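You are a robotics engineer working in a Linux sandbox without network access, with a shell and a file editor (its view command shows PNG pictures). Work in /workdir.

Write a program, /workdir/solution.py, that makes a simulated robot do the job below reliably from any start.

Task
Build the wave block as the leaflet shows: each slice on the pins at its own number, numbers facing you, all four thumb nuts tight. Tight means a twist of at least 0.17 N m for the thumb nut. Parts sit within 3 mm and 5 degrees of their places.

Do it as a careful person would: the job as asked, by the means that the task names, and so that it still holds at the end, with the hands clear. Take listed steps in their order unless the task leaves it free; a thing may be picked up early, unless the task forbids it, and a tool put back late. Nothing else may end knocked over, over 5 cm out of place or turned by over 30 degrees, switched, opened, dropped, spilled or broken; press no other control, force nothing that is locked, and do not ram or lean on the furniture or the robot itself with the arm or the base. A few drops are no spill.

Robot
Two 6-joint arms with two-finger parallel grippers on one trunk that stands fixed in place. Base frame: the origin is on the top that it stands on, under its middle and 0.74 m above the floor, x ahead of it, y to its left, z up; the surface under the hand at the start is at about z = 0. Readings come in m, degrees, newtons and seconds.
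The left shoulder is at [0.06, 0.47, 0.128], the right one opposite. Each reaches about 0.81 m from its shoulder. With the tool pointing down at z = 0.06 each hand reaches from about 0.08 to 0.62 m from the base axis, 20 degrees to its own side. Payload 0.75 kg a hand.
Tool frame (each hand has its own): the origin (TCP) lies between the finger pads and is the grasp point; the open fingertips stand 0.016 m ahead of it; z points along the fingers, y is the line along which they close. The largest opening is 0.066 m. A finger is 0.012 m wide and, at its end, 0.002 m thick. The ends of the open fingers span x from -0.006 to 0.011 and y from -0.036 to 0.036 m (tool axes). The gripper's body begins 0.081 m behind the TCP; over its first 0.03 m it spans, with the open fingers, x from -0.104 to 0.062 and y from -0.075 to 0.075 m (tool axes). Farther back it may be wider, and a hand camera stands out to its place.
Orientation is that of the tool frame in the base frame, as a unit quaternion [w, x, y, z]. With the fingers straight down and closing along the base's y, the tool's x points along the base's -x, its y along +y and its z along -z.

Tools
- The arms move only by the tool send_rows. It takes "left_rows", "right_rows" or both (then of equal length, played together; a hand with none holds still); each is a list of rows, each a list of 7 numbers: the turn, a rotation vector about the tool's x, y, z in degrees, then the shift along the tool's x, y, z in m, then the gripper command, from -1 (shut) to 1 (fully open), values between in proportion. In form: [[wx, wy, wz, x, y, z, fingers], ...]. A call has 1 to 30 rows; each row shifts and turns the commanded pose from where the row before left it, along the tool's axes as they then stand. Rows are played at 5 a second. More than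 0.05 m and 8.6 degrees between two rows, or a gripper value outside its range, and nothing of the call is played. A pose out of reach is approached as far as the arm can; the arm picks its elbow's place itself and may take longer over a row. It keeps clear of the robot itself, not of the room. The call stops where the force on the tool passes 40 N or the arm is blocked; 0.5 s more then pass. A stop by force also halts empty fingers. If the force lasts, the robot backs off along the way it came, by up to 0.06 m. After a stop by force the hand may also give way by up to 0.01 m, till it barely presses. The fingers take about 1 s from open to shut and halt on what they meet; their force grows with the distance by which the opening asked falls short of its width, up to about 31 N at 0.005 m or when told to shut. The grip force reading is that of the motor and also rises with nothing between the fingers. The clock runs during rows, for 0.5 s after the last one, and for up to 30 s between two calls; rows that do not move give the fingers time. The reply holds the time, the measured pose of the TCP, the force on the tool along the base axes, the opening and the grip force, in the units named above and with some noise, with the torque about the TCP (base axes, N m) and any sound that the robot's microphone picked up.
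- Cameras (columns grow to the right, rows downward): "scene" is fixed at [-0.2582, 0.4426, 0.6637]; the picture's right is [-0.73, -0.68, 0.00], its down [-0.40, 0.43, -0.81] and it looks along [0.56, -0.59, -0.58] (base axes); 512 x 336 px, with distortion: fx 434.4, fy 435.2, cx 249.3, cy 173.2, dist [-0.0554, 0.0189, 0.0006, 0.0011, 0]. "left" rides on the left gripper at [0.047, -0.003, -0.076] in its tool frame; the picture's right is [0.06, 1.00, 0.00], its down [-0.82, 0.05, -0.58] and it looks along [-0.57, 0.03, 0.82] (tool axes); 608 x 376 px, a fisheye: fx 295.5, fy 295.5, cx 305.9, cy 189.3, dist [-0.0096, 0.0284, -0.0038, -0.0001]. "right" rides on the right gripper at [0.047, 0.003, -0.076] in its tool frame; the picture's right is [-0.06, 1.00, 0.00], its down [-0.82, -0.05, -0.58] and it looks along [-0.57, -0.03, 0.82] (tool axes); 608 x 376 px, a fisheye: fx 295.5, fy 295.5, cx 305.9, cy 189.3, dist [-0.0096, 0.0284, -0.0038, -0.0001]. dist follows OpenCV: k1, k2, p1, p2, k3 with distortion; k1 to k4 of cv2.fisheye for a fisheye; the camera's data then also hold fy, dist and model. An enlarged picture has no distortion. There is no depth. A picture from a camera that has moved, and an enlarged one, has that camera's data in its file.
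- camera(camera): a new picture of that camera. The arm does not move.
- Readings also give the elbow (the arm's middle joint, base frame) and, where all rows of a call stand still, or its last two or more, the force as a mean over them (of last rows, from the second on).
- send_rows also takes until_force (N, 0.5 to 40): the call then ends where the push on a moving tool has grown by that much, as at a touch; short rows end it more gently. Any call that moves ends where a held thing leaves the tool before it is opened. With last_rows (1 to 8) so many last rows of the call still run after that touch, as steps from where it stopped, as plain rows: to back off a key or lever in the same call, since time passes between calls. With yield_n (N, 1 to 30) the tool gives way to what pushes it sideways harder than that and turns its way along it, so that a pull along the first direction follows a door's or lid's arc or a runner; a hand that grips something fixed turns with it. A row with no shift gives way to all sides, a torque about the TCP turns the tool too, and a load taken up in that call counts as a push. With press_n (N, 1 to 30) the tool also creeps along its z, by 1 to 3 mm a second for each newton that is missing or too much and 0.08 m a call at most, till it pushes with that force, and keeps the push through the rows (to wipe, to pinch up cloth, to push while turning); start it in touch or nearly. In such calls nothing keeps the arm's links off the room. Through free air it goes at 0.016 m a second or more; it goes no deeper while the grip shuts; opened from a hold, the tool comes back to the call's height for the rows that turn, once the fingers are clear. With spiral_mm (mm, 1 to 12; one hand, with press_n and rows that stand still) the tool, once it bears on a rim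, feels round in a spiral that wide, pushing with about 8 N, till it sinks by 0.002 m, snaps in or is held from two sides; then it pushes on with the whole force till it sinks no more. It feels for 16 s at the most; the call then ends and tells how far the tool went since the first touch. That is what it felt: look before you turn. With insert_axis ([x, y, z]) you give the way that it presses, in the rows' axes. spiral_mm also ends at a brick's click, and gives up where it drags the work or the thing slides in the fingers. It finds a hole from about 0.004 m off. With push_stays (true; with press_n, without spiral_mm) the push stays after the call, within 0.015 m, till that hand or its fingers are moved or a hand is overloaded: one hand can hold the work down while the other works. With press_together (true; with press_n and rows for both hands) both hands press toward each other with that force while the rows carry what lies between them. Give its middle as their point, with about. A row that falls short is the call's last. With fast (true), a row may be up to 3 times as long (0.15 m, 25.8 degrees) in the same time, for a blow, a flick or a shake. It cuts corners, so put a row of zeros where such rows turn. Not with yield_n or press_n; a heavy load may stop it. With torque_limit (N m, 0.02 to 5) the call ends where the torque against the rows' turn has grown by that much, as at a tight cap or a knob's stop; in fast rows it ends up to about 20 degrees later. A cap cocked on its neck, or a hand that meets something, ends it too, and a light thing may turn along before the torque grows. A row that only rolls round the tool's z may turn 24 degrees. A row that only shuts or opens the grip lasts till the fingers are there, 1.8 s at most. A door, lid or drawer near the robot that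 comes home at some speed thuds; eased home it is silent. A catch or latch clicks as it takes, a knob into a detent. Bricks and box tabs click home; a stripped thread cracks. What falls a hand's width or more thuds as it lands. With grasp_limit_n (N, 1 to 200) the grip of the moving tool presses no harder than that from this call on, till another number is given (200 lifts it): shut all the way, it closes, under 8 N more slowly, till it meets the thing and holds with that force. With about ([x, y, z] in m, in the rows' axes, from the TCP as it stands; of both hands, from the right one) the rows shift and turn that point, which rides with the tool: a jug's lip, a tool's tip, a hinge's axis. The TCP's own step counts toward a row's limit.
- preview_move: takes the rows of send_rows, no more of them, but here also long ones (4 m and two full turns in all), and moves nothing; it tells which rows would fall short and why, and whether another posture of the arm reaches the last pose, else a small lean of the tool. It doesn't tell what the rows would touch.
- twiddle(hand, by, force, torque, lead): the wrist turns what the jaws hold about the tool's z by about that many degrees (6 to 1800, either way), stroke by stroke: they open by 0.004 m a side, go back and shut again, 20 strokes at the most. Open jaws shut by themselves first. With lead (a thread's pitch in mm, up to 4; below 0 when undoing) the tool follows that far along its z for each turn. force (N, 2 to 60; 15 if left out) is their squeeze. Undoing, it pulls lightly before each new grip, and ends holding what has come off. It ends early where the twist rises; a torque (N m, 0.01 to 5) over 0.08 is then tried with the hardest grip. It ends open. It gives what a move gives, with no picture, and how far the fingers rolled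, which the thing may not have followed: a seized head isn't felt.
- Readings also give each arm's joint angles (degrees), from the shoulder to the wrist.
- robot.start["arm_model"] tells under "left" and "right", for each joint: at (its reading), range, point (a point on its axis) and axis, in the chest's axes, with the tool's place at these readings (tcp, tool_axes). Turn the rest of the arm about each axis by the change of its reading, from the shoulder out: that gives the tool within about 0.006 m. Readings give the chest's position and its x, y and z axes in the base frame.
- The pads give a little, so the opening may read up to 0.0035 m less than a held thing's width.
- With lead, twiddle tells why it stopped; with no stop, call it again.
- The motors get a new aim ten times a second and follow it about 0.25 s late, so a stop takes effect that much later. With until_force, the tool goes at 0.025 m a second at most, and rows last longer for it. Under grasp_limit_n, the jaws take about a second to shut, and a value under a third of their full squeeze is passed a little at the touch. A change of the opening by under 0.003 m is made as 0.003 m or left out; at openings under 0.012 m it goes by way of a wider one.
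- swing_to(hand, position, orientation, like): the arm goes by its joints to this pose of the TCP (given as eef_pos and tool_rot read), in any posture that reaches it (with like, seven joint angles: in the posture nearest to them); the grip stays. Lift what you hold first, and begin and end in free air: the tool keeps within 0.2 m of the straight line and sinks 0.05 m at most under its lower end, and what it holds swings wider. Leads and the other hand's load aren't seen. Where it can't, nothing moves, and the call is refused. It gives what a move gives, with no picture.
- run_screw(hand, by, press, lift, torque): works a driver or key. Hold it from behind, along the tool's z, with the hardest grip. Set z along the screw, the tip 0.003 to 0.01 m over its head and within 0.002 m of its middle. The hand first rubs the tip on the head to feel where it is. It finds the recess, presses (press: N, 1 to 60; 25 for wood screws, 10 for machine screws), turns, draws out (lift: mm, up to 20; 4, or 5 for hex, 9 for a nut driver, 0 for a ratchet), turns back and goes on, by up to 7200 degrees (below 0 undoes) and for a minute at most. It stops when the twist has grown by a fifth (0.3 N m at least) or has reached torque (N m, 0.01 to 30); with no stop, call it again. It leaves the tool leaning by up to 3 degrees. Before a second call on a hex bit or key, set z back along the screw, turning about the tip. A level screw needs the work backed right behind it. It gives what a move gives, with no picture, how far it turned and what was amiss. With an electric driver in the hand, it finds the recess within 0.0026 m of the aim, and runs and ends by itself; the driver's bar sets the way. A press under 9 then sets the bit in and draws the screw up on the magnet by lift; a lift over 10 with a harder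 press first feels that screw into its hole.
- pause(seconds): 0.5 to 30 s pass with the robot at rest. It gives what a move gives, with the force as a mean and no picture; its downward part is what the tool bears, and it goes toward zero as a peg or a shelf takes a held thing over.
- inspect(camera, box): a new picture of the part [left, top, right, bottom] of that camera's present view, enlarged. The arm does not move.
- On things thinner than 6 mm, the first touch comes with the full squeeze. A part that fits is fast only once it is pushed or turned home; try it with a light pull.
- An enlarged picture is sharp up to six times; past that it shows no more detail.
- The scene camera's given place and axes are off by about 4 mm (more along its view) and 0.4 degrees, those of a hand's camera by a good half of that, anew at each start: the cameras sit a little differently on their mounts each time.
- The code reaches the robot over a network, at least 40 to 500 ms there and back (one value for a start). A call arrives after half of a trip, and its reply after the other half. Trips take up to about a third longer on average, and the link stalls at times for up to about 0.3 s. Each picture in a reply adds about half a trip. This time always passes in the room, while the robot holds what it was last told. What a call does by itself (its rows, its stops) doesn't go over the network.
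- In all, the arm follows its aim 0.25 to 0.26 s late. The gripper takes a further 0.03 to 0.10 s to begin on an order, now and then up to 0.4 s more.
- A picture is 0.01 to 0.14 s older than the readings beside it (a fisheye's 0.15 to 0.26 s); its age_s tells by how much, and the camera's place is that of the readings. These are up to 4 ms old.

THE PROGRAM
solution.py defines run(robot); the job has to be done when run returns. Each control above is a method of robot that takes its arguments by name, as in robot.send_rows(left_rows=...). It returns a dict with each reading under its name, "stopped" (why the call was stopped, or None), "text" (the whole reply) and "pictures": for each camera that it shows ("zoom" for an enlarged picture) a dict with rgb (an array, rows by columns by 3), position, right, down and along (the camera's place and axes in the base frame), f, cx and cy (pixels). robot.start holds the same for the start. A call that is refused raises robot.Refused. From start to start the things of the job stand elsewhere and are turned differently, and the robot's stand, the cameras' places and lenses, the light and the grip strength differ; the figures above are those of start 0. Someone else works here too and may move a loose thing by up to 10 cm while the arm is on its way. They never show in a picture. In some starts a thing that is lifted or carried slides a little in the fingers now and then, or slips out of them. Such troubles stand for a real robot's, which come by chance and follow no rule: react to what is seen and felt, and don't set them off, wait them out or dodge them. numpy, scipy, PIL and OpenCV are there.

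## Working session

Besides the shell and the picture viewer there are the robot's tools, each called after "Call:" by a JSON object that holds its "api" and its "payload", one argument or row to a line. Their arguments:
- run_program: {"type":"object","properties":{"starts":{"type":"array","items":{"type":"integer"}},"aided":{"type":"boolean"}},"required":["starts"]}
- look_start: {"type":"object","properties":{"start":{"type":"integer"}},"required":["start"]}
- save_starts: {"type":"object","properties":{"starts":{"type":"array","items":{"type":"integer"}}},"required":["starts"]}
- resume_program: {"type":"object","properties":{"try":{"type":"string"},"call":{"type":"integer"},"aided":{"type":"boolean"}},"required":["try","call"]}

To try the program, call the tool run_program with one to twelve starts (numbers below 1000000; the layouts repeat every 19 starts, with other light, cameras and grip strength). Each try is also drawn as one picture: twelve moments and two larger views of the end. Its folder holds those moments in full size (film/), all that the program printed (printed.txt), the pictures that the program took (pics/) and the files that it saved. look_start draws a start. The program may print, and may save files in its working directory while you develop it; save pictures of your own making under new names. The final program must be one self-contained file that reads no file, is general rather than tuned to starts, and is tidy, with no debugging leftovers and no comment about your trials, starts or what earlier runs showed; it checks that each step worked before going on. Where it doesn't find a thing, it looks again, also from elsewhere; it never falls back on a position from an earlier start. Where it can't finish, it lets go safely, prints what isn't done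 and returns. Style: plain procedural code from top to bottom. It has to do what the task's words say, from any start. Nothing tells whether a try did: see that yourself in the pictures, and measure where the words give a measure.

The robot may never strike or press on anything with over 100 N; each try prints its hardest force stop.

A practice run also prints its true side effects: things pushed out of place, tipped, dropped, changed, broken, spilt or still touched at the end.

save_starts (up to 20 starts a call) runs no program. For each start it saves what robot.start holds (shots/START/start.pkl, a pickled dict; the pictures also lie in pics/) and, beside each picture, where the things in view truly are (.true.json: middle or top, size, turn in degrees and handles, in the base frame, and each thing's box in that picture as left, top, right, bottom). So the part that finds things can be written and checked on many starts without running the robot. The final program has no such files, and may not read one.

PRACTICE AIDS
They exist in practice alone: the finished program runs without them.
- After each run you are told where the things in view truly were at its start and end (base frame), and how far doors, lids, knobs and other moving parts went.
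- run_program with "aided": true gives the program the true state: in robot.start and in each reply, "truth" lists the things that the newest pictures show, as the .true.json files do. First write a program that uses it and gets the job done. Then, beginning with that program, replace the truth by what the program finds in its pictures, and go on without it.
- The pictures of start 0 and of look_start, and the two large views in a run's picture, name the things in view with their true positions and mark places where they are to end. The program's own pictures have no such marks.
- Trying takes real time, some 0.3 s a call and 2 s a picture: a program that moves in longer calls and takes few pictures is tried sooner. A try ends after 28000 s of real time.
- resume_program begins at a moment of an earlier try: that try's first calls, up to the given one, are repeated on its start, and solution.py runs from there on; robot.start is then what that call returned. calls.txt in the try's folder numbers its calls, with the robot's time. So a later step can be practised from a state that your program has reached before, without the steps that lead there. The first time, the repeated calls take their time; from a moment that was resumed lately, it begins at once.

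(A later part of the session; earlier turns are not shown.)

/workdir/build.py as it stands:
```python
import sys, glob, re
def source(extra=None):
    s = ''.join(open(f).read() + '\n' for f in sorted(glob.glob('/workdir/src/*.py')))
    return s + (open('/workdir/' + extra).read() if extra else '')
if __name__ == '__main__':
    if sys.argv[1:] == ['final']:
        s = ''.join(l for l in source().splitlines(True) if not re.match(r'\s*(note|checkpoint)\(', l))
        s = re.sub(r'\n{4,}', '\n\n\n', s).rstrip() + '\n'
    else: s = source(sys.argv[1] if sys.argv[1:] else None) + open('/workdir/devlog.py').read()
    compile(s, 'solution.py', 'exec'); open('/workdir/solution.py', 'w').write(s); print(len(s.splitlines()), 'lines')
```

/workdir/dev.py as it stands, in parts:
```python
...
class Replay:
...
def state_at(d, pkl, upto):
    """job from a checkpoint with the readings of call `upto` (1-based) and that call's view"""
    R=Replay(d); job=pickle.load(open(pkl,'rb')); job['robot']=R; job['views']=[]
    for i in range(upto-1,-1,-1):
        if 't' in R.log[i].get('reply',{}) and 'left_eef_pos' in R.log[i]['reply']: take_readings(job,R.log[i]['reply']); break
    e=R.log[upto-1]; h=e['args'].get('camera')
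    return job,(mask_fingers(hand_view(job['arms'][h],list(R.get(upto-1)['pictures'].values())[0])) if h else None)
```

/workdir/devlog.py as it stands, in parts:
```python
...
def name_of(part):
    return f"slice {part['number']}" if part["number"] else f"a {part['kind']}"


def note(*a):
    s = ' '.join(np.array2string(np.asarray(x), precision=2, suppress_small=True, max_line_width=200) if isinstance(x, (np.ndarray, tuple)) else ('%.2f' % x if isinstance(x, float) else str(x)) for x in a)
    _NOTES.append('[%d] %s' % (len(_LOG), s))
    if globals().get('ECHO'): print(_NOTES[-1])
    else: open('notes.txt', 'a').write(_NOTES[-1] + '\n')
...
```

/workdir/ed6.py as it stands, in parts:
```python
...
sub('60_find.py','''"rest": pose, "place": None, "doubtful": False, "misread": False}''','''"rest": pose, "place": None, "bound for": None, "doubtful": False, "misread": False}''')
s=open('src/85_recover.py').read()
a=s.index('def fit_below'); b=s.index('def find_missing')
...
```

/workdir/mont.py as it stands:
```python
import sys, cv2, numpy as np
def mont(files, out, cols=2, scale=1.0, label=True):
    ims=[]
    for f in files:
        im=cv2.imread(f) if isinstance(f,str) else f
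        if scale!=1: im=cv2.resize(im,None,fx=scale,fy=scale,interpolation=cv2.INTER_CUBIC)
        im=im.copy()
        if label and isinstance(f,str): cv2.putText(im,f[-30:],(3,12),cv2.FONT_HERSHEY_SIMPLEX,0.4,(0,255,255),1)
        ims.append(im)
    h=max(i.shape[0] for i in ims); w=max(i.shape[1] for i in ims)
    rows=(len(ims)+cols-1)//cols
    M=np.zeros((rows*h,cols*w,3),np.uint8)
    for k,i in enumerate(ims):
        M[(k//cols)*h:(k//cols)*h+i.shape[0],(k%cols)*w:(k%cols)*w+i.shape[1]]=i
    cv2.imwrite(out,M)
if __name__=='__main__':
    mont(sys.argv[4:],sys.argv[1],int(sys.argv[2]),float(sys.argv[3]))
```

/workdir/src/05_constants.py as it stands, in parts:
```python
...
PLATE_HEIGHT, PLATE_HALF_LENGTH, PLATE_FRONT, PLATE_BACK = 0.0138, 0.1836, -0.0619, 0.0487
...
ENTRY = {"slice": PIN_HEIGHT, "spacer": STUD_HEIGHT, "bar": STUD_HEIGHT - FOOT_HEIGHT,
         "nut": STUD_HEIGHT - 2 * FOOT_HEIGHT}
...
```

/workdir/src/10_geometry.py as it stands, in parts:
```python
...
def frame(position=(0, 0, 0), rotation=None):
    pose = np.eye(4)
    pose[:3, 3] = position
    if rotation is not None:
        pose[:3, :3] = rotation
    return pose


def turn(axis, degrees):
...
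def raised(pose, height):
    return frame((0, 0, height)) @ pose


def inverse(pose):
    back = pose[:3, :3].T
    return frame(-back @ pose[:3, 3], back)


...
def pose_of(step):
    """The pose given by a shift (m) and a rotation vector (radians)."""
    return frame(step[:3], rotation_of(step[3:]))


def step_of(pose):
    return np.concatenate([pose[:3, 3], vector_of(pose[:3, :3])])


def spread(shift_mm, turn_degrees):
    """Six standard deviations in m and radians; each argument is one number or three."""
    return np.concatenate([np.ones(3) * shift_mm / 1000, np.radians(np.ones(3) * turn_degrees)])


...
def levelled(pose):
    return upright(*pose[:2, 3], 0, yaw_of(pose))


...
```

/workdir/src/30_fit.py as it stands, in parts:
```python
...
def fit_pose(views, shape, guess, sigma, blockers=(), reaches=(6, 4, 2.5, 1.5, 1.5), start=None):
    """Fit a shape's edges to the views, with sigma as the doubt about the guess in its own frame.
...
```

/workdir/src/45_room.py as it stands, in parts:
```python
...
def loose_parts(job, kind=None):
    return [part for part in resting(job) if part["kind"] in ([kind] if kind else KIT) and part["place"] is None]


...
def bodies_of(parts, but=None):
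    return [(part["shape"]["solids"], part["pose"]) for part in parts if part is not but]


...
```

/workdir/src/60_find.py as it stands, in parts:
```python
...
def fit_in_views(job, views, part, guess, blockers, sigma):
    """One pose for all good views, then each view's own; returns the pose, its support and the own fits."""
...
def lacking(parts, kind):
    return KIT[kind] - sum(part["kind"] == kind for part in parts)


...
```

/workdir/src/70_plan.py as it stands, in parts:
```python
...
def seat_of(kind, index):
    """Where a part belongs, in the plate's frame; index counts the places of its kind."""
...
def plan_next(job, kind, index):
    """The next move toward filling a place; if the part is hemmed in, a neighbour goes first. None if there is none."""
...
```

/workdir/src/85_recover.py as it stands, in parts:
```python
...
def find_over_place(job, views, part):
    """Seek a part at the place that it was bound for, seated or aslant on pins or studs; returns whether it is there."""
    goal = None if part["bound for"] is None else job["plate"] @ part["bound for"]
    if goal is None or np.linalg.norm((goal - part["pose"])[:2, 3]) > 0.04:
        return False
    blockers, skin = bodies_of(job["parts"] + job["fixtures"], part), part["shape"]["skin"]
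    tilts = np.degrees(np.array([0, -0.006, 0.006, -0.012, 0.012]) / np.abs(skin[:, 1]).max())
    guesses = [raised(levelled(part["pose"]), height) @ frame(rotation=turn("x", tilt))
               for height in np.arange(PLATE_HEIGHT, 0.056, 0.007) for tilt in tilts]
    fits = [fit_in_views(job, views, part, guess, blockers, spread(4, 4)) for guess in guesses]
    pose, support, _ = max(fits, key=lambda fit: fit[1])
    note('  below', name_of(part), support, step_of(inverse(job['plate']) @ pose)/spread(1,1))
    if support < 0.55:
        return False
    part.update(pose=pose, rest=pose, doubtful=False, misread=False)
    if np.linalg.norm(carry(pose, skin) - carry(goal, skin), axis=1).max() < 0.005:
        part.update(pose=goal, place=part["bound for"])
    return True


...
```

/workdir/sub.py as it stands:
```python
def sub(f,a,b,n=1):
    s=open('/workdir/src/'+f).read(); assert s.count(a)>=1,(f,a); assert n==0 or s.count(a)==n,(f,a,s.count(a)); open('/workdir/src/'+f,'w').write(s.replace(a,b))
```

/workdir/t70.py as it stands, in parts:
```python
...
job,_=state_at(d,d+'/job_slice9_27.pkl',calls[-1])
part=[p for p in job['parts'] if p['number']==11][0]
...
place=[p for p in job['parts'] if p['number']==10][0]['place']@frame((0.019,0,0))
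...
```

View /workdir/v.png

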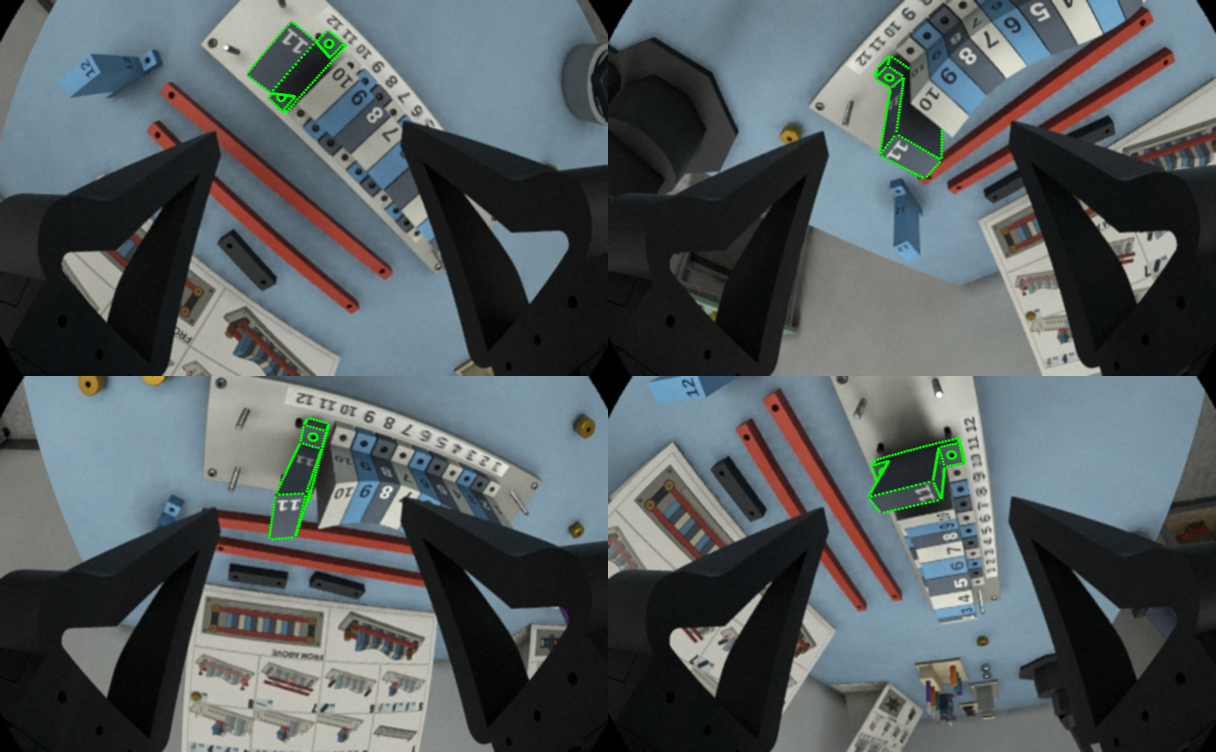

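```bash
cd /workdir && python3 - <<'EOF'
src=open('t70.py').read().split('t=time.time()')[0]
exec(src)
t=time.time()
for sig in (spread(4,4),spread(5,6)):
  fits=[]
  for height in np.arange(PLATE_HEIGHT, 0.056, 0.007):
    for tilt in tilts:
      for lean in (0,10,-10):
        g=raised(levelled(part["pose"]), height) @ frame(rotation=turn("x", tilt)@turn("y",lean))
        f=fit_in_views(job, views, part, g, blockers, sig); fits.append((f[1],f[0],height,tilt,lean))
  fits.sort(key=lambda f:-f[0])
  for f in fits[:5]: print(round(f[0],2),step_of(inverse(job['plate']@place)@f[1])/spread(1,1),f[2:])
  for f in fits[:3]:
      g=f[1]
      for k in range(2):
          g,s,_=fit_in_views(job, views, part, g, blockers, sig); print('  again',round(s,2),step_of(inverse(job['plate']@place)@g)/spread(1,1))
  print(time.time()-t)
EOF
cat src/70_plan.py
```

```text
[61, 63, 65, 67]
(18, array([-0.07,  0.  ,  0.01]))
0.58 [ 0.43  0.75  7.81  1.86 12.23  1.13] (np.float64(0.0208), np.float64(0.0), 10)
0.53 [-0.97  1.17  4.26  1.92 11.74 -0.23] (np.float64(0.0138), np.float64(0.0), 10)
0.48 [-0.88  2.19  4.78  9.05 11.84 -1.24] (np.float64(0.0208), np.float64(8.814735309704973), 10)
0.45 [-1.99 -0.76  9.3  -8.46 13.71 -1.27] (np.float64(0.0208), np.float64(-8.814735309704973), 10)
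0.44 [-1.27 -1.35 -0.03 -8.41  0.16  0.48] (np.float64(0.0138), np.float64(-8.814735309704973), 0)
  again 0.6 [ 0.68  0.75  8.44  1.9  12.37  1.52]
  again 0.61 [ 1.04  0.7   8.82  1.74 12.23  1.93]
  again 0.58 [ 0.42  0.75  7.79  1.88 12.22  1.08]
  again 0.6 [ 0.7   0.74  8.44  1.9  12.36  1.52]
  again 0.48 [-0.92  2.17  4.57  8.96 11.84 -1.22]
  again 0.48 [-0.94  2.19  4.61  8.98 11.86 -1.22]
13.60973858833313
0.57 [ 0.44  0.74  7.82  1.88 12.22  1.13] (np.float64(0.0208), np.float64(0.0), 10)
0.53 [-0.97  1.15  4.32  1.9  11.76 -0.25] (np.float64(0.0138), np.float64(0.0), 10)
0.48 [-0.9   2.19  4.78  9.05 11.87 -1.26] (np.float64(0.0208), np.float64(8.814735309704973), 10)
0.45 [-2.02 -0.74  9.17 -8.47 13.71 -1.29] (np.float64(0.0208), np.float64(-8.814735309704973), 10)
0.43 [-1.06  0.52  4.49  0.6  -0.14 -0.46] (np.float64(0.0208), np.float64(0.0), 0)
  again 0.6 [ 0.7   0.74  8.46  1.9  12.36  1.52]
  again 0.61 [ 1.09  0.72  8.86  1.77 12.2   1.97]
  again 0.58 [ 0.44  0.73  7.85  1.87 12.24  1.14]
  again 0.6 [ 0.7   0.75  8.46  1.9  12.37  1.55]
  again 0.48 [-0.93  2.19  4.59  8.98 11.85 -1.23]
  again 0.48 [-0.93  2.19  4.6   8.99 11.86 -1.22]
26.35814929008484


# ---------------------------------------------------------------- choosing grasps

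def new_grasp(point, yaw, lean, width, cost, seats):
    """The pads meet the part at this point of its frame; seats tells if it can be put in place like that."""
    pose = frame(point, pointing(yaw, lean)) @ frame(-PAD)
    return {"pose": pose, "width": width, "lean": lean, "side": 0, "cost": cost, "seats": seats}


def with_side_leans(grasps):
    """These grasps on a low part, and dearer ones for which the hand comes leaning sideways, as beside the leaflet."""
    return [dict(grasp, side=side, cost=grasp["cost"] + abs(side) / 3) for side in (0, -12, 12) for grasp in grasps]


def approach_of(grasp):
    """A grasp with the pose at which the hand comes to it; the part rolls into line with the pads as they shut."""
    lift = abs(math.sin(math.radians(grasp["side"]))) * (grasp["width"] / 2 + TIGHT_SLACK)
    return dict(grasp, pose=grasp["pose"] @ frame(PAD - [0, 0, lift], turn("x", grasp["side"])) @ frame(-PAD))


def low_grip(lean):
    """The height at which the pads take a low part, so that the fingertips just stay off what it lies on."""
    return 0.002 + 0.006 * (math.cos(math.radians(lean)) + abs(math.sin(math.radians(lean))))


def tipping_grasps(part):
    """Grasps on a fallen part; those that lean far enough the right way can tip it into its next lie."""
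    up, _, point, width = LIES[part["kind"]][part["lie"]]
    next_up = LIES[part["kind"]][next_lie(part)][0]
    hinge, angle = unit(np.cross(up, next_up)), math.degrees(math.acos(np.dot(up, next_up)))
    sides = [(yaw, point, width) for yaw in range(0, 360, 30 if up[2] == -1 else 180)]
    if part["kind"] == "nut" and not up[2]:
        sides += [(yaw, (0.002, 0, NUT_HEIGHT / 2), NUT_HEIGHT) for yaw in (90, 270)]
    axes, grasps = np.array([np.cross(hinge, up), hinge, up]).T, []
    for yaw, point, width in sides:
        for lean in (0, -12, 12, -25, 25, -37, 37, -45, 45, -53, 53):
            tips = yaw % 180 == 0 and abs(angle - (-lean if yaw else lean)) < 60
            grasp = new_grasp((0, 0, 0), yaw, lean, width, abs(lean) / 100, tips)
            grasps.append(dict(grasp, pose=frame(point, axes) @ grasp["pose"]))
    return grasps


def grasps_of(part):
    grasps, leans = [], (0, -12, 12, -25, 25, -40, 40, -52, 52)
    if part["lie"]:
        grasps = tipping_grasps(part)
    elif part["kind"] == "slice":
        low = WAVE[part["number"] - 1:part["number"] + 1].min() if part["number"] else WAVE.min()
        for lean in leans:
            for height in (0.032, 0.044):
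                cost, seats = abs(lean + 12) / 25 + (height - 0.032) * 30, -25 <= lean <= 0
                grasps += [new_grasp((0, 0, height), yaw, lean, 2 * SLICE_HALF_BODY, cost, seats and yaw == 180)
                           for yaw in (0, 180)]
            grasps += [new_grasp((0, 0, low - 0.016), yaw, lean, 2 * SLICE_HALF_THICKNESS, 1 + abs(lean) / 25, False)
                       for yaw in (90, 270)]
    elif part["kind"] == "spacer":
        grasps = [new_grasp((0, side * y, low_grip(lean)), 180 - side * 90, lean, 2 * SPACER_HALF_WIDTH,
                            abs(lean) / 25 + abs(y - 0.01) * 30, True)
                  for side in (-1, 1) for lean in (*leans, -32, 32) for y in (0, -0.03, 0.024, 0.033)]
    elif part["kind"] == "bar":
        grasps = [new_grasp((0, y, low_grip(lean)), yaw, lean, 2 * BAR_HALF_WIDTH, abs(lean) / 25 + abs(y) * 60, False)
                  for yaw in (90, 270) for lean in leans for y in (0, -0.02, 0.02)]
    else:
        for yaw in range(0, 360, 15):
            grasps.append(new_grasp(pointing(yaw) @ PAD * [1, 1, 0] + [0, 0, 0.009], yaw, 0, 2 * NUT_RADIUS, 0.0, True))
            grasps += [new_grasp((0, 0, low_grip(lean)), yaw, lean, 2 * NUT_RADIUS, abs(lean) / 25, False)
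                       for lean in leans[1:]]
    return with_side_leans(grasps) if part["kind"] in ("spacer", "bar") else grasps


def opening_for(grasp, slack):
    return min(grasp["width"] + 2 * slack, FULL_GAP)


def strain_of(arm, tool):
    """What it costs to work at this pose: near the joints' limits, stretched out, or where it has failed before."""
    joints, above = joints_for(arm, tool, 3.0), joints_for(arm, raised(tool, 0.045))
    if joints is None or above is None or above[2] < 22 or tool[2, 2] > -0.5:
        return np.inf
    spare = np.minimum(joints - JOINT_LOW, JOINT_HIGH - joints).min()
    failures = sum(np.abs(joints - failed).max() < 6 for failed in arm["failures"])
    bent_wrist = abs(joints[5]) / 300 + abs(joints[3]) / 90
    return max(0.0, 1 - spare / 20) + max(0.0, 52 - joints[2]) / 4 + bent_wrist + 3 * failures


def rate_grasps(job, arm, part, pose, grasps, slack, bodies, least=0.0025):
    """The cost of each grasp on the part at this pose, with the fingers open by slack; inf where it won't do."""
    tools, own = [pose @ grasp["pose"] for grasp in grasps], [(part["shape"]["solids"], pose)]
    costs = np.array([grasp["cost"] + strain_of(arm, tool) for grasp, tool in zip(grasps, tools)])
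    for gap in {opening_for(grasp, slack) for grasp in grasps}:
        chosen = [index for index in np.nonzero(costs < np.inf)[0] if opening_for(grasps[index], slack) == gap]
        if chosen:
            poses, skin = [tools[index] for index in chosen], hand_skin(job, gap)
            room, low = clearances(job, poses, skin, bodies)
            fits = (room > least) & (low > 0.0015) & (distances(carried(poses, skin), own).min(1) > 0.6 * slack)
            fits &= distances(carried(poses, job["palm skin"]), job["room"][:1], 0.03).min(1) > TRAVEL_ROOM + 0.008
            costs[chosen] += np.where(fits, 5 * np.clip(1 - room / 0.012, 0, 1) ** 2, np.inf)
    return costs


def rate_picks(job, part, grasps, slack, bodies):
    """For each hand, the cost of each grasp on the part where it lies."""
    approaches = [approach_of(grasp) for grasp in grasps]
    return {hand: rate_grasps(job, job["arms"][hand], part, part["pose"], approaches, slack, bodies) for hand in HANDS}


def free_spots(job, part, lie, bodies):
    """Poses on the bare table for setting the part down to lie like this, with a cost for each place."""
    grid = level_grid(0.12, 0.5, -0.46, 0.3, 0, 0.02).reshape(-1, 3)
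    turns = {"slice": range(0, 360, 30), "spacer": range(0, 180, 15), "bar": [0, -20, 20], "nut": [0]}
    yaws = range(0, 360, 30) if part["lie"] else turns[part["kind"]]
    rest = rest_of(part["shape"], LIES[part["kind"]][lie][0])
    reach = np.max([np.linalg.norm((grid - arm["shoulder"])[:, :2], axis=1) for arm in job["arms"].values()], axis=0)
    outline = carry(rest, part["shape"]["skin"])
    outline = outline[outline[:, 2] < 0.008]
    grid_room = distances(grid + [0, 0, 0.005], bodies + job["room"], 0.06)
    spots = []
    for yaw in yaws:
        poses = [upright(x, y, 0, yaw) for x, y, _ in grid[grid_room > 0.02]]
        room = clearances(job, poses, outline + [0, 0, 0.002], bodies)[0]
        costs = np.maximum(reach - 0.5, 0)[grid_room > 0.02] * 12 + (0.06 - grid_room[grid_room > 0.02]) * 40
        spots += [(cost, pose @ rest) for cost, pose, free in zip(costs, poses, room) if free > 0.012]
    return sorted(spots, key=lambda spot: spot[0])


def poses_between(start, end, pace):
    shift, angle = apart(start, end)
    count = int(max(shift / pace, angle / 3.0)) + 1
    return [blend(start, end, (index + 1) / count) for index in range(count)]


def over_seat(job, part, goal):
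    """The pose from which a part is lowered onto its goal: over its pins or studs, and a little off the slices."""
    aside = {"slice": (0.007, 0, 0), "bar": (0, math.copysign(0.006, carry(inverse(job["plate"]), goal[:3, 3])[1]), 0)}
    return frame(job["plate"][:3, :3] @ aside.get(part["kind"], (0, 0, 0))) @ raised(goal, ENTRY[part["kind"]] + 0.013)


def bar_way(job, part, start, end, bodies):
    """A bar's poses up, across and down to the end, high enough to clear everything; or None."""
    stations = [levelled(start)] + poses_between(levelled(start), levelled(end), 0.02)
    heights, needs = np.arange(0.035, 0.2, 0.015), []
    for index, station in enumerate(stations):
        room = clearances(job, [raised(station, height) for height in heights], part["shape"]["skin"], bodies)[0]
        if room[-1] < TRAVEL_ROOM:
            return None
        gone = min(index, len(stations) - 1 - index) * 0.02
        needs.append(max([min(0.035 + gone, TRAVEL_HEIGHT), *(heights[room < TRAVEL_ROOM] + 0.015)]))
    needs = np.array([start[2, 3]] + needs + [end[2, 3]])
    needs = np.max([needs[:-2], needs[1:-1], needs[2:]], axis=0)
    needs = np.minimum(np.maximum.accumulate(needs), np.maximum.accumulate(needs[::-1])[::-1])
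    corners = [start] + [raised(station, need) for station, need in zip(stations, needs)]
    way = [pose for first, second in zip(corners, corners[1:]) for pose in poses_between(first, second, 0.021)]
    return way + way[-1:] + poses_between(way[-1], end, 0.012)


def left_end_first(pose):
    return pose if pose[1, 1] > 0 else pose @ upright(0, 0, 0, 180)


def rate_pair(job, part, pose, goal, slack, bodies):
    """The cost of taking a bar from this pose to its goal by both ends, and each hand's grasp for it."""
    pose, total, chosen, way = left_end_first(pose), 0.0, {}, None
    for hand, side in zip(HANDS, (1, -1)):
        arm = job["arms"][hand]
        grasps = [new_grasp((0, side * (STUD_X + 0.002), low_grip(lean)), 180 + side * 90, lean, 2 * BAR_HALF_WIDTH,
                            abs(lean + 5) / 25, True) for lean in (12, 0, -12, -25, -40)]
        costs = rate_grasps(job, arm, part, pose, grasps, slack, bodies)
        if costs.min() < np.inf:
            costs += rate_grasps(job, arm, part, goal, grasps, SEAT_SLACK, bodies)
            way = way or bar_way(job, part, pose, over_seat(job, part, goal), bodies)
        for index in np.nonzero(costs < np.inf)[0]:
            tools = [step @ grasps[index]["pose"] for step in way or ()]
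            path = [joints_for(arm, tool, 2.0) for tool in tools]
            if (not way or any(joints is None or joints[2] < 27 for joints in path)
                    or clearances(job, tools, hand_skin(job, 2 * BAR_HALF_WIDTH), bodies)[0].min() < 0.003):
                costs[index] = np.inf
        total, chosen[hand] = total + costs.min(), grasps[costs.argmin()]
        if total == np.inf:
            break
    return total, chosen


def plan_strokes(job, arm, seat, bodies):
    """The longest stroke that the open fingers have room for round a nut's seat: its cost, first pose and angle."""
    bearing = math.degrees(math.atan2(*(seat[:2, 3] - arm["shoulder"][:2])[::-1]))
    tools = [frame(seat[:3, 3] + [0, 0, NUT_TOOL_HEIGHT], pointing(bearing - angle)) for angle in range(-150, 151, 5)]
    room = clearances(job, tools, hand_skin(job, NUT_GAP), bodies)[0]
    sideways = clearances(job, [raised(tool, 0.005) for tool in tools], hand_skin(job, NUT_GAP), bodies)[0]
    for least in (0.003, 0.001):
        for stroke in STROKES:
            count = stroke // 5 + 3
            starts = [first for first in range(len(tools) - count) if room[first:first + count].min() > least]
            if starts:
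                first = max(starts, key=lambda at: sideways[at:at + count].min() - 1e-5 * abs(at + count / 2 - 30))
                return strain_of(arm, tools[first + count // 2]) + 45 / stroke, tools[first], stroke
    return np.inf, None, 0


def rate_seats(job, arm, part, goal, grasps, bodies):
    """The cost of each grasp for putting the part in its place with one hand."""
    costs, seating = np.full(len(grasps), np.inf), [index for index, grasp in enumerate(grasps) if grasp["seats"]]
    if part["kind"] == "nut" and not part["lie"]:
        costs[seating] = plan_strokes(job, arm, goal, bodies)[0]
    elif seating:
        costs[seating] = rate_grasps(job, arm, part, goal, [grasps[index] for index in seating], SEAT_SLACK, bodies)
    return costs


def plan_move(job, part, goals, slack, direct=True):
    """How to get the part to one of its goals: the hands' grasps, and the goal or a spot on the way; or None."""
    part["pose"] = left_end_first(at_rest(part)) if part["kind"] == "bar" else at_rest(part)
    arms, grasps, bodies = job["arms"], grasps_of(part), bodies_of(resting(job), part)
    picks = rate_picks(job, part, grasps, slack, bodies)
    seats, plans, way = {}, [(np.inf, {})], "tip" if part["lie"] else "seat"
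    if part["lie"]:
        goals = [spot for _, spot in free_spots(job, part, next_lie(part), bodies)[:48]]
    for hand, arm in arms.items():
        costs = np.array([rate_seats(job, arm, part, goal, grasps, bodies) for goal in goals])
        seats[hand], total = costs.min(0), picks[hand] + costs
        row, index = np.unravel_index(total.argmin(), total.shape)
        plans.append((total[row, index], {"grasps": {hand: grasps[index]}, "goal": goals[row], "way": way}))
    least = min(costs.min() for costs in seats.values())
    if part["kind"] == "bar":
        least = 2.0
        cost, pair = rate_pair(job, part, part["pose"], goals[0], slack, bodies)
        plans.append((cost, {"grasps": pair, "goal": goals[0], "way": "seat"}))
    plans = plans if direct else plans[:1]
    if min(costs.min() for costs in picks.values()) + min(least, 50.0) + REGRASP_COST < min(plan[0] for plan in plans):
        plans += plans_by_table(job, part, goals[0], grasps, bodies, picks, seats)
    cost, plan = min(plans, key=lambda plan: plan[0])
    note('plan', name_of(part), part['pose'][:2,3], 'cost', float(cost), *([plan['way'], plan['goal'][:2,3], [(h, g['lean'], g['side'], round(g['width']*1000)) for h,g in plan['grasps'].items()]] if plan else []))
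    return dict(plan, part=part, slack=slack) if cost < np.inf else None


def cheapest_grasp(job, part, spot, grasps, bodies, costs):
    """The best of the grasps that have a finite cost for a hand so far, when used at the spot too."""
    best = np.inf, None
    for hand, own in costs.items():
        chosen = [index for index in np.argsort(own)[:14] if own[index] < np.inf]
        if chosen:
            total = own[chosen] + rate_grasps(job, job["arms"][hand], part, spot, [grasps[index] for index in chosen],
                                              PICK_SLACK, bodies, 0.005)
            if total.min() < best[0]:
                best = total.min(), {hand: grasps[chosen[total.argmin()]]}
    return best


def plans_by_table(job, part, goal, grasps, bodies, picks, seats):
    """Ways that set the part down first: where it can be taken for seating, or at least taken anew."""
    plans, complete = [], 0
    for spot_cost, spot in free_spots(job, part, part["lie"], bodies)[:500]:
        if complete >= 25:
            break
        if apart(spot, part["pose"])[0] < 0.015 and apart(spot, part["pose"])[1] < 20:
            continue
        if part["kind"] == "bar":
            second = rate_pair(job, part, spot, goal, PICK_SLACK, bodies)[0]
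        else:
            second = cheapest_grasp(job, part, spot, grasps, bodies, seats)[0]
        if second == np.inf and len(plans) >= 25:
            continue
        first, chosen = cheapest_grasp(job, part, spot, grasps, bodies, picks)
        if first < np.inf:
            complete += second < np.inf
            plans.append((REGRASP_COST + spot_cost + first + min(second, 50.0),
                          {"grasps": chosen, "goal": spot, "way": "table"}))
    return plans


def plan_slide(job, part, slack):
    """A grasp anywhere on a bar that lies too close to things, and a freer pose to slide it to; or None."""
    bodies, pose = bodies_of(resting(job), part), part["pose"]
    grasps = [new_grasp((0, y, low_grip(lean)), yaw, lean, 2 * BAR_HALF_WIDTH, abs(lean) / 25 + abs(y) * 5, False)
              for yaw in (90, 270) for lean in (0, -12, 12, -25, 25) for y in np.linspace(-0.156, 0.156, 13)]
    grasps = with_side_leans(grasps)
    picks = rate_picks(job, part, grasps, slack, bodies)
    outline = part["shape"]["skin"][part["shape"]["skin"][:, 2] > 0.008]
    plans = [(np.inf, None)]
    for across in (-0.03, -0.015, 0.015, 0.03):
        for along in (0.0, -0.04, 0.04):
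            way = poses_between(pose, pose @ frame((across, along, 0)), 0.005)
            room = clearances(job, [pose] + way, outline, bodies)[0]
            if room.min() > min(room[0], 0.004) - 0.001 and room[-1] > room[0] + 0.004:
                cost, chosen = cheapest_grasp(job, part, way[-1], grasps, bodies, picks)
                plans.append((cost + 300 * (0.02 - room[-1]) + 10 * abs(along),
                              {"part": part, "grasps": chosen, "goal": way[-1], "way": "slide", "slack": slack}))
    cost, plan = min(plans, key=lambda plan: plan[0])
    note('slide', cost, plan and [(plan['goal']-pose)[:2,3], [(h, g['lean'], g['side'], float(g['pose'][1,3])) for h,g in plan['grasps'].items()]])
    return plan if cost < np.inf else None


def seat_of(kind, index):
    """Where a part belongs, in the plate's frame; index counts the places of its kind."""
    if kind == "slice":
        return frame((pin_x(index + 1), 0, PLATE_HEIGHT))
    if kind == "spacer":
        return frame(((-STUD_X, STUD_X)[index], 0, PLATE_HEIGHT))
    if kind == "bar":
        return upright(0, (-ROW_HALF_SPACING, ROW_HALF_SPACING)[index], PLATE_HEIGHT + FOOT_HEIGHT, 90)
    x, y = ((-1, -1), (1, 1), (-1, 1), (1, -1))[index]
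    return frame((x * STUD_X, y * ROW_HALF_SPACING, PLATE_HEIGHT + 2 * FOOT_HEIGHT))


def goals_of(job, kind, index):
    """The poses in the room at which a part sits on its place."""
    yaws = [0, 180] if kind == "spacer" else [0]
    return [job["plate"] @ seat_of(kind, index) @ upright(0, 0, 0, yaw) for yaw in yaws]


def parts_for(job, kind, index):
    """The loose parts that fit a place, the handiest first."""
    parts = loose_parts(job, kind)
    if kind == "slice" or not parts:
        return [part for part in parts if part["number"] == index + 1] or [part for part in parts if part["lie"]]
    seats = [goals_of(job, kind, later)[0][:2, 3] for later in range(index, KIT[kind])][:len(parts)]
    squares = [[np.sum((part["pose"][:2, 3] - seat) ** 2) for part in parts] for seat in seats]
    first = linear_sum_assignment(squares)[1][0]
    return parts[first:] + parts[:first]


def plan_next(job, kind, index):
    """The next move toward filling a place; if the part is hemmed in, a neighbour goes first. None if there is none."""
    parts, goals = parts_for(job, kind, index), goals_of(job, kind, index)
    for slack in (PICK_SLACK, TIGHT_SLACK):
        for part in parts:
            plan = plan_move(job, part, goals, slack)
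            if plan:
                return plan
    for part in parts:
        plan = plan_slide(job, part, TIGHT_SLACK) if kind == "bar" else None
        if plan:
            return plan
        outline = carry(part["pose"], part["shape"]["skin"])
        gaps = [(distances(outline, bodies_of([other]), 0.08).min(), other)
                for other in loose_parts(job) if other is not part]
        for gap, other in sorted(gaps, key=lambda near: near[0]):
            later = goals_of(job, other["kind"], (other["number"] or KIT[other["kind"]]) - 1)
            plan = plan_move(job, other, later, TIGHT_SLACK, direct=False) if gap < 0.06 else None
            if plan:
                return plan
    return None
```

```bash
cd /workdir && cat > ed7.py <<'EOF'
from sub import sub
sub('85_recover.py','''    """Seek a part at the place that it was bound for, seated or aslant on pins or studs; returns whether it is there."""''',
'''    """Seek a part where it was bound for, seated or aslant on the pins or studs; returns whether it is there."""''')
sub('85_recover.py','''    guesses = [raised(levelled(part["pose"]), height) @ frame(rotation=turn("x", tilt))
               for height in np.arange(PLATE_HEIGHT, 0.056, 0.007) for tilt in tilts]
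    fits = [fit_in_views(job, views, part, guess, blockers, spread(4, 4)) for guess in guesses]
    pose, support, _ = max(fits, key=lambda fit: fit[1])
    note('  below', name_of(part), support, step_of(inverse(job['plate']) @ pose)/spread(1,1))
    if support < 0.55:
''','''    guesses = [raised(levelled(part["pose"]), height) @ frame(rotation=turn("x", tilt) @ turn("y", lean))
               for height in np.arange(PLATE_HEIGHT, 0.056, 0.007) for tilt in tilts for lean in (0, -10, 10)]
    for _ in range(4):
        fits = [fit_in_views(job, views, part, guess, blockers, spread(4, 4)) for guess in guesses]
        pose, support, _ = max(fits, key=lambda fit: fit[1])
        guesses = [pose] + [pose @ pose_of(sign * jog) for jog in np.diag(spread(3, 5)) for sign in (-1, 1)]
        note('  below', name_of(part), support, step_of(inverse(goal) @ pose)/spread(1,1))
    if support < 0.6:
''')
EOF
python3 ed7.py; grep -n "def spread" -A6 src/10_geometry.py; python3 - <<'EOF'
src=open('t70.py').read().split('t=time.time()')[0]
exec(src)
part['bound for']=place
print(find_over_place(job,views,part), part['place'])
plan=plan_next(job,'slice',10)
print(plan and plan['way'])
# a negative: slice 12 is not there
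p12=[p for p in job['parts'] if p['number']==12][0]
p12['bound for']=place@frame((0.019,0,0)); p12['pose']=job['plate']@p12['bound for']
print(find_over_place(job,views,p12))
sp=[p for p in job['parts'] if p['kind']=='spacer'][0]
sp['bound for']=seat_of('spacer',1); sp['pose']=job['plate']@sp['bound for']
print(find_over_place(job,views,sp))
sp=[p for p in job['parts'] if p['kind']=='bar'][0]
sp['bound for']=seat_of('bar',0); sp['pose']=job['plate']@sp['bound for']
print(find_over_place(job,views,sp))
EOF
```

```text
54:def spread(shift_mm, turn_degrees):
55-    """Six standard deviations in m and radians; each argument is one number or three."""
56-    return np.concatenate([np.ones(3) * shift_mm / 1000, np.radians(np.ones(3) * turn_degrees)])
57-
58-
59-def yaw_of(pose):
60-    return math.degrees(math.atan2(pose[1, 0], pose[0, 0]))
[61, 63, 65, 67]
(18, array([-0.07,  0.  ,  0.01]))
[0]   below slice 11 0.58 [ 0.43  0.75  7.81  1.86 12.23  1.13]
[0]   below slice 11 0.81 [ 1.57 -0.2   9.12 -4.75 11.78  3.27]
[0]   below slice 11 0.81 [ 1.57 -0.2   9.13 -4.76 11.78  3.27]
[0]   below slice 11 0.81 [ 1.58 -0.2   9.14 -4.76 11.77  3.25]
True None
[0] plan slice 11 [ 0.27 -0.23] cost 4.97 seat [ 0.28 -0.23] [('right', 0, 0, 44)]
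seat
[0]   below slice 12 0.52 [-5.71 -0.83 -1.79 16.82  3.25  1.3 ]
[0]   below slice 12 0.45 [-6.33  2.29 -7.32 18.52  3.45  0.84]
[0]   below slice 12 0.47 [-7.46  2.37 -8.76 18.83  4.13 -0.8 ]
[0]   below slice 12 0.46 [-6.76  2.33 -8.09 18.55  3.69  0.2 ]
False
[0]   below a spacer 0.33 [ 2.15  0.7  34.68  2.15  8.74  1.7 ]
[0]   below a spacer 0.33 [ 2.2   0.7  34.49  2.04  8.9   1.54]
[0]   below a spacer 0.33 [ 2.29  0.65 34.57  1.64  8.48  1.51]
[0]   below a spacer 0.33 [ 2.25  0.71 34.35  1.93  8.94  1.51]
False
[0]   below a bar 0.42 [ 3.13 -0.25 -4.18 -0.17  8.16 -0.42]
[0]   below a bar 0.44 [ 3.91 -0.85 -3.48 -0.82  4.85 -0.46]
[0]   below a bar 0.43 [ 3.71 -0.42 -3.01 -0.73  4.58 -0.26]
[0]   below a bar 0.45 [ 4.99 -0.64 -2.6  -0.85 -0.05 -0.33]
False
```

```bash
cd /workdir && cat >> x17.py <<'EOF'
def find_missing(job, kinds, near):
    if any(lacking(job['parts'], k) for k in kinds): note('WOULD SEARCH'); raise RuntimeError('missing')
EOF
echo runs/033_start213/job_slice9_305.pkl > resume_from.txt; python3 build.py x17.py
```

```text
2621 lines
```

Call:
{"api": "resume_program", "payload": {
  "try": "033_start213",
  "call": 305
}}

```text
start 213: the program ran to its end; ended at 575 s after 43 calls; force stops 0; side effects: none; picture: runs/038_start213/film.png
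truly, at the start (base frame, m): contour slice middle [0.293, -0.4, 0.036], turned -74.0 degrees; contour slice middle [0.349, 0.225, 0.039], turned -106.0 degrees; contour slice middle [0.507, -0.481, 0.039], turned -96.0 degrees; contour slice middle [0.445, 0.139, 0.038], turned -109.0 degrees; contour slice middle [0.49, -0.362, 0.035], turned -2.0 degrees; contour slice middle [0.323, 0.135, 0.031], turned -67.0 degrees; contour slice middle [0.54, 0.177, 0.028], turned -154.0 degrees; contour slice middle [0.382, -0.495, 0.029], turned -98.0 degrees; contour slice middle [0.22, 0.066, 0.033], turned -59.0 degrees; contour slice middle [0.248, -0.506, 0.038], turned -75.0 degrees; contour slice middle [0.448, 0.047, 0.043], turned -87.0 degrees; contour slice middle [0.4, -0.378, 0.046], turned -114.0 degrees; spacer block middle [0.472, -0.137, 0.008], turned -10.0 degrees; clamp bar middle [0.374, -0.169, 0.008], turned -87.0 degrees; spacer block middle [0.477, -0.253, 0.008], turned 0.0 degrees; clamp bar middle [0.427, -0.156, 0.008], turned -91.0 degrees
truly, at the end (base frame, m): contour slice middle [0.275, -0.04, 0.05], turned -90.0 degrees; contour slice middle [0.275, -0.059, 0.053], turned -90.0 degrees; contour slice middle [0.275, -0.078, 0.053], turned -90.0 degrees; contour slice middle [0.275, -0.097, 0.052], turned -90.0 degrees; contour slice middle [0.275, -0.116, 0.049], turned -90.0 degrees; contour slice middle [0.275, -0.135, 0.045], turned -90.0 degrees; contour slice middle [0.275, -0.154, 0.042], turned -90.0 degrees; contour slice middle [0.275, -0.173, 0.043], turned -90.0 degrees; contour slice middle [0.275, -0.192, 0.047], turned -90.0 degrees; contour slice middle [0.275, -0.211, 0.052], turned -90.0 degrees; contour slice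 middle [0.279, -0.241, 0.065], turned -86.0 degrees; contour slice middle [0.4, -0.378, 0.046], turned -114.0 degrees; spacer block middle [0.472, -0.137, 0.008], turned -10.0 degrees; clamp bar middle [0.374, -0.169, 0.008], turned -87.0 degrees; spacer block middle [0.477, -0.253, 0.008], turned 0.0 degrees; clamp bar middle [0.427, -0.156, 0.008], turned -91.0 degrees
(np.float64(0.0007999999999999674), 'runs/033_start213/job_slice9_305.pkl')
Traceback (most recent call last):
  File "solution.py", line 2615, in run
    try: _run(_Spy(robot))
         ~~~~^^^^^^^^^^^^^
  File "solution.py", line 2543, in run
    if not install(job, kind, index): note('GAVE UP'); break
           ~~~~~~~^^^^^^^^^^^^^^^^^^
  File "solution.py", line 2473, in install
    carry_out(job, plan)
    ~~~~~~~~~^^^^^^^^^^^
  File "solution.py", line 2452, in carry_out
    find_missing(job, [part["kind"]], part["pose"][:2, 3])
    ~~~~~~~~~~~~^^^^^^^^^^^^^^^^^^^^^^^^^^^^^^^^^^^^^^^^^^
  File "solution.py", line 2561, in find_missing
    if any(lacking(job['parts'], k) for k in kinds): note('WOULD SEARCH'); raise RuntimeError('missing')
                                                                           ^^^^^^^^^^^^^^^^^^^^^^^^^^^^^
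RuntimeError: missing

calls 43 real 87 cpu 38
```

```bash
cd /workdir; grep -v "settle\|  off\|  plate" runs/038_start213/notes.txt | cut -c1-220 | head -60
```

```text
[0] plan slice 11 [0.45 0.05] cost 8.93 table [ 0.16 -0.02] [('left', -12, 0, 44)]
[3]   refit slice 11 [-0.01  0.34 -1.08] 0.27 0.83 180 180
[3]   number 11 0.82 best 11 0 [0.49 0.82]
[6]   refit slice 11 [-0.2  -0.43 -0.72] -0.08 0.71 150 179
[7] gripped slice 11 left 42.90 44.00 [-0.81  0.11 -0.76  0.13 -0.43  0.38]
[10]   hold [ 0.74 -0.35  0.02  0.11  0.44 -0.16] 0.72 111 [0 0 0]
[12] put slice 11 [-0.55  0.35  0.84] [ 1.9 -7.6 13.2]
[13] plan slice 11 [ 0.16 -0.02] cost 4.14 seat [ 0.28 -0.23] [('right', 0, 0, 44)]
[17]   refit a nut [0. 0. 0.] -0.00 0.00 0 0
[17]   refit slice 11 [0.27 0.25 0.54] -0.27 0.76 182 182
[17]   number 11 0.79 best 11 0 [0.29 0.79]
[22]   refit slice 11 [ 0.66 -0.23  1.21] 0.09 0.66 129 178
[24] gripped slice 11 right 42.90 44.00 [-1.39 -1.07  0.41  0.19 -0.04  0.03]
[27] INJECT aslant slice 11
[28]   hold [-0.05  0.93  0.12  0.45  0.04 -0.05] 0.65 91 [0 0 0]
[31]   enter [-0.9 -2.  -1.4 16.1]
[32]   eased [ 0.5 -1.1 -0.9]
[35]   seated slice 11 [ 0.46 -1.42  0.82 -0.12 -0.77 -0.14] 0.27 182
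[43]   again a bar 0.94 4 [ 0.26  0.28 -0.7 ]
[43]   below slice 11 0.48 [-0.94  2.74  4.54  9.38 11.43 -0.67]
[43]   below slice 11 0.48 [-0.96  2.81  4.53  9.45 11.46 -0.69]
[43]   below slice 11 0.48 [-0.93  2.72  4.6   9.37 11.43 -0.68]
[43]   below slice 11 0.48 [-0.93  2.75  4.62  9.38 11.45 -0.68]
[43]   again slice 11 0.36 4 [ -0.68   1.44 -13.92]
[43] search_again [ 0.28 -0.23] False 4 []
[43] search_again [ 0.28 -0.23] True 4 []
[43] checkpoint again
[43] WOULD SEARCH
[43] Traceback (most recent call last):
  File "solution.py", line 2615, in run
    try: _run(_Spy(robot))
         ~~~~^^^^^^^^^^^^^
  File "solution.py", line 2543, in run
    if not install(job, kind, index): note('GAVE UP'); break
           ~~~~~~~^^^^^^^^^^^^^^^^^^
  File "solution.py", line 2473, in install
    carry_out(job, plan)
    ~~~~~~~~~^^^^^^^^^^^
  File "solution.py", line 2452, in carry_out
    find_missing(job, [part["kind"]], part["pose"][:2, 3])
    ~~~~~~~~~~~~^^^^^^^^^^^^^^^^^^^^^^^^^^^^^^^^^^^^^^^^^^
  File "solution.py", line 2561, in find_missing
    if any(lacking(job['parts'], k) for k in kinds): note('WOULD SEARCH'); raise RuntimeError('missing')
                                                                           ^^^^^^^^^^^^^^^^^^^^^^^^^^^^^
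RuntimeError: missing
```

```bash
cd /workdir && cat > t71.py <<'EOF'
exec(open('dev.py').read())
cases=[]
for d,pk,upto in (('runs/037_start213','runs/037_start213/job_slice9_27.pkl',68),('runs/038_start213','runs/037_start213/job_slice9_27.pkl',43)):
    R=Replay(d); calls=[i+1 for i,e in enumerate(R.log[:upto]) if e['call']=='camera'][-4:]
    views=[state_at(d,pk,c)[1] for c in calls]; job,_=state_at(d,pk,calls[-1])
    part=[p for p in job['parts'] if p['number']==11][0]; place=seat_of('slice',10); part['pose']=job['plate']@place
    cases.append((job,views,part,place))
def quick(views, shape, pose, blockers):
    return fit_pose(views, shape, pose, spread(4,4), blockers, (8,5,3,2))
for job,views,part,place in cases:
  blockers=bodies_of(job["parts"] + job["fixtures"], part); goal=job['plate']@place
  for seed in range(4):
    t=time.time(); rng=np.random.default_rng(seed)
    reach=np.abs(part['shape']['skin'][:,1]).max()
    sigma=spread((4,2,5),(np.degrees(0.006/reach),8,3))
    guesses=[raised(goal,0.007)@pose_of(rng.normal(0,sigma)) for _ in range(120)]
    fits=[]
    for gen in range(4):
        fits=sorted(fits+[fit_in_views(job,views,part,g,blockers,spread(4,4)) for g in guesses],key=lambda f:-f[1])[:6]
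        guesses=[f[0]@pose_of(rng.normal(0,0.5*sigma)) for f in fits for _ in range(6)]
        print(seed,gen,round(fits[0][1],2),step_of(inverse(goal)@fits[0][0])/spread(1,1))
    print(time.time()-t)
EOF
python3 t71.py
```

```text
0 0 0.81 [ 1.55 -0.2   9.13 -4.76 11.79  3.28]
0 1 0.81 [ 1.57 -0.2   9.13 -4.76 11.78  3.24]
0 2 0.81 [ 1.57 -0.2   9.13 -4.76 11.78  3.24]
0 3 0.81 [ 1.57 -0.2   9.13 -4.76 11.78  3.24]
27.78881049156189
1 0 0.81 [ 1.68 -0.18  9.12 -4.74 11.69  3.17]
1 1 0.81 [ 1.68 -0.18  9.12 -4.74 11.69  3.17]
1 2 0.81 [ 1.6  -0.12  9.16 -4.46 11.77  3.23]
1 3 0.81 [ 1.6  -0.12  9.16 -4.46 11.77  3.23]
27.792463064193726
2 0 0.81 [ 1.68 -0.19  9.13 -4.75 11.69  3.18]
2 1 0.81 [ 1.59 -0.21  9.12 -4.77 11.76  3.25]
2 2 0.82 [ 1.63 -0.42  9.09 -5.53 11.76  3.53]
2 3 0.82 [ 1.63 -0.42  9.09 -5.53 11.76  3.53]
29.916972875595093
3 0 0.81 [ 1.58 -0.2   9.13 -4.76 11.78  3.23]
3 1 0.81 [ 1.58 -0.2   9.13 -4.76 11.78  3.23]
3 2 0.81 [ 1.6  -0.2   9.14 -4.75 11.76  3.24]
3 3 0.81 [ 1.6  -0.2   9.14 -4.75 11.76  3.24]
29.503155946731567
0 0 0.83 [ 2.2  -0.05  9.09 -5.14 10.83  4.48]
0 1 0.83 [ 2.01 -0.12  9.12 -5.21 10.98  4.63]
0 2 0.83 [ 2.07 -0.11  9.12 -5.19 10.93  4.63]
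0 3 0.83 [ 2.07 -0.11  9.12 -5.19 10.93  4.63]
28.419039487838745
1 0 0.82 [ 2.23 -0.03  9.06 -5.14 10.8   4.41]
1 1 0.83 [ 2.08 -0.09  9.1  -5.18 10.93  4.62]
1 2 0.83 [ 2.06 -0.11  9.11 -5.2  10.95  4.62]
1 3 0.83 [ 2.06 -0.11  9.11 -5.2  10.95  4.62]
29.8082172870636
2 0 0.77 [ 3.59 -0.49  9.3  -5.7   9.54  2.65]
2 1 0.83 [ 2.08 -0.11  9.13 -5.2  10.92  4.61]
2 2 0.83 [ 2.05 -0.09  9.11 -5.19 10.95  4.61]
2 3 0.83 [ 2.05 -0.09  9.11 -5.19 10.95  4.61]
30.357102632522583
3 0 0.83 [ 2.17 -0.09  9.1  -5.19 10.85  4.47]
3 1 0.83 [ 2.07 -0.1   9.12 -5.19 10.94  4.61]
3 2 0.83 [ 2.07 -0.1   9.12 -5.19 10.94  4.61]
3 3 0.83 [ 2.07 -0.1   9.12 -5.19 10.94  4.61]
29.219728708267212
```

```bash
cd /workdir && python3 - <<'EOF'
import re
s=open('src/85_recover.py').read()
a=s.index('    blockers, skin = bodies_of(job["parts"] + job["fixtures"], part), part["shape"]["skin"]')
b=s.index('    part.update(pose=pose, rest=pose, doubtful=False, misread=False)')
s=s[:a]+'''    blockers, skin = bodies_of(job["parts"] + job["fixtures"], part), part["shape"]["skin"]
    entry, chance = ENTRY[part["kind"]], np.random.default_rng(0)
    sigma = spread((4, 2, 400 * entry), (math.degrees(0.006 / skin[:, 1].max()), 8, 3))
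    middle = raised(levelled(part["pose"]), goal[2, 3] + 0.6 * entry)
    guesses, fits = [goal] + [middle @ pose_of(chance.normal(0, sigma)) for _ in range(120)], []
    for _ in range(3):
        fits += [fit_in_views(job, views, part, guess, blockers, spread(4, 4)) for guess in guesses]
        fits = sorted(fits, key=lambda fit: -fit[1])[:6]
        guesses = [fit[0] @ pose_of(chance.normal(0, sigma / 2)) for fit in fits for _ in range(6)]
    pose, support, _ = fits[0]
    note('  below', name_of(part), support, step_of(inverse(goal) @ pose)/spread(1,1))
    if support < 0.65:
        return False
'''+s[b:]
open('src/85_recover.py','w').write(s)
EOF
cat > t72.py <<'EOF'
exec(open('t71.py').read().split('def quick')[0])
for job,views,part,place in cases:
    part['bound for']=place
    print(find_over_place(job,views,part), part['place'])
    for kind,idx,p in (('slice',11,[p for p in job['parts'] if p['number']==12][0]),('spacer',1,loose_parts(job,'spacer')[0]),('bar',0,loose_parts(job,'bar')[0]),('bar',1,loose_parts(job,'bar')[0])):
        old=p['pose']; p['bound for']=seat_of(kind,idx); p['pose']=job['plate']@p['bound for']; t=time.time()
        print(find_over_place(job,views,p),time.time()-t); p['pose']=old
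EOF
python3 t72.py
```

```text
[0]   below slice 11 0.81 [ 1.59 -0.2   9.14 -4.75 11.77  3.25]
True None
[0]   below slice 12 0.72 [-16.81  -0.25   8.96  -4.95   9.76   3.41]
True 22.900813102722168
[0]   below a spacer 0.33 [ 2.73  0.66 34.72  1.57  6.53  1.77]
False 20.736644744873047
[0]   below a bar 0.44 [ 5.01 -0.01 -1.85  0.76 -1.01  0.06]
False 20.689985275268555
[0]   below a bar 0.53 [-1.35  1.54 28.17  0.12 19.39  3.19]
False 23.297380447387695
[0]   below slice 11 0.83 [ 1.5  -0.21  9.24 -5.29 11.38  4.38]
True None
[0]   below slice 12 0.57 [-12.86   0.17   5.9   -0.38  -5.05   4.83]
False 21.625191688537598
[0]   below a spacer 0.34 [10.92  6.16 -1.94 -3.04  4.4  -1.87]
False 18.933352947235107
[0]   below a bar 0.41 [-4.26  2.06  3.45  1.8   3.95 -0.31]
False 17.70899271965027
[0]   below a bar 0.58 [ 5.11  3.32 25.3  -2.81 -8.64 -0.13]
False 19.801902055740356
```

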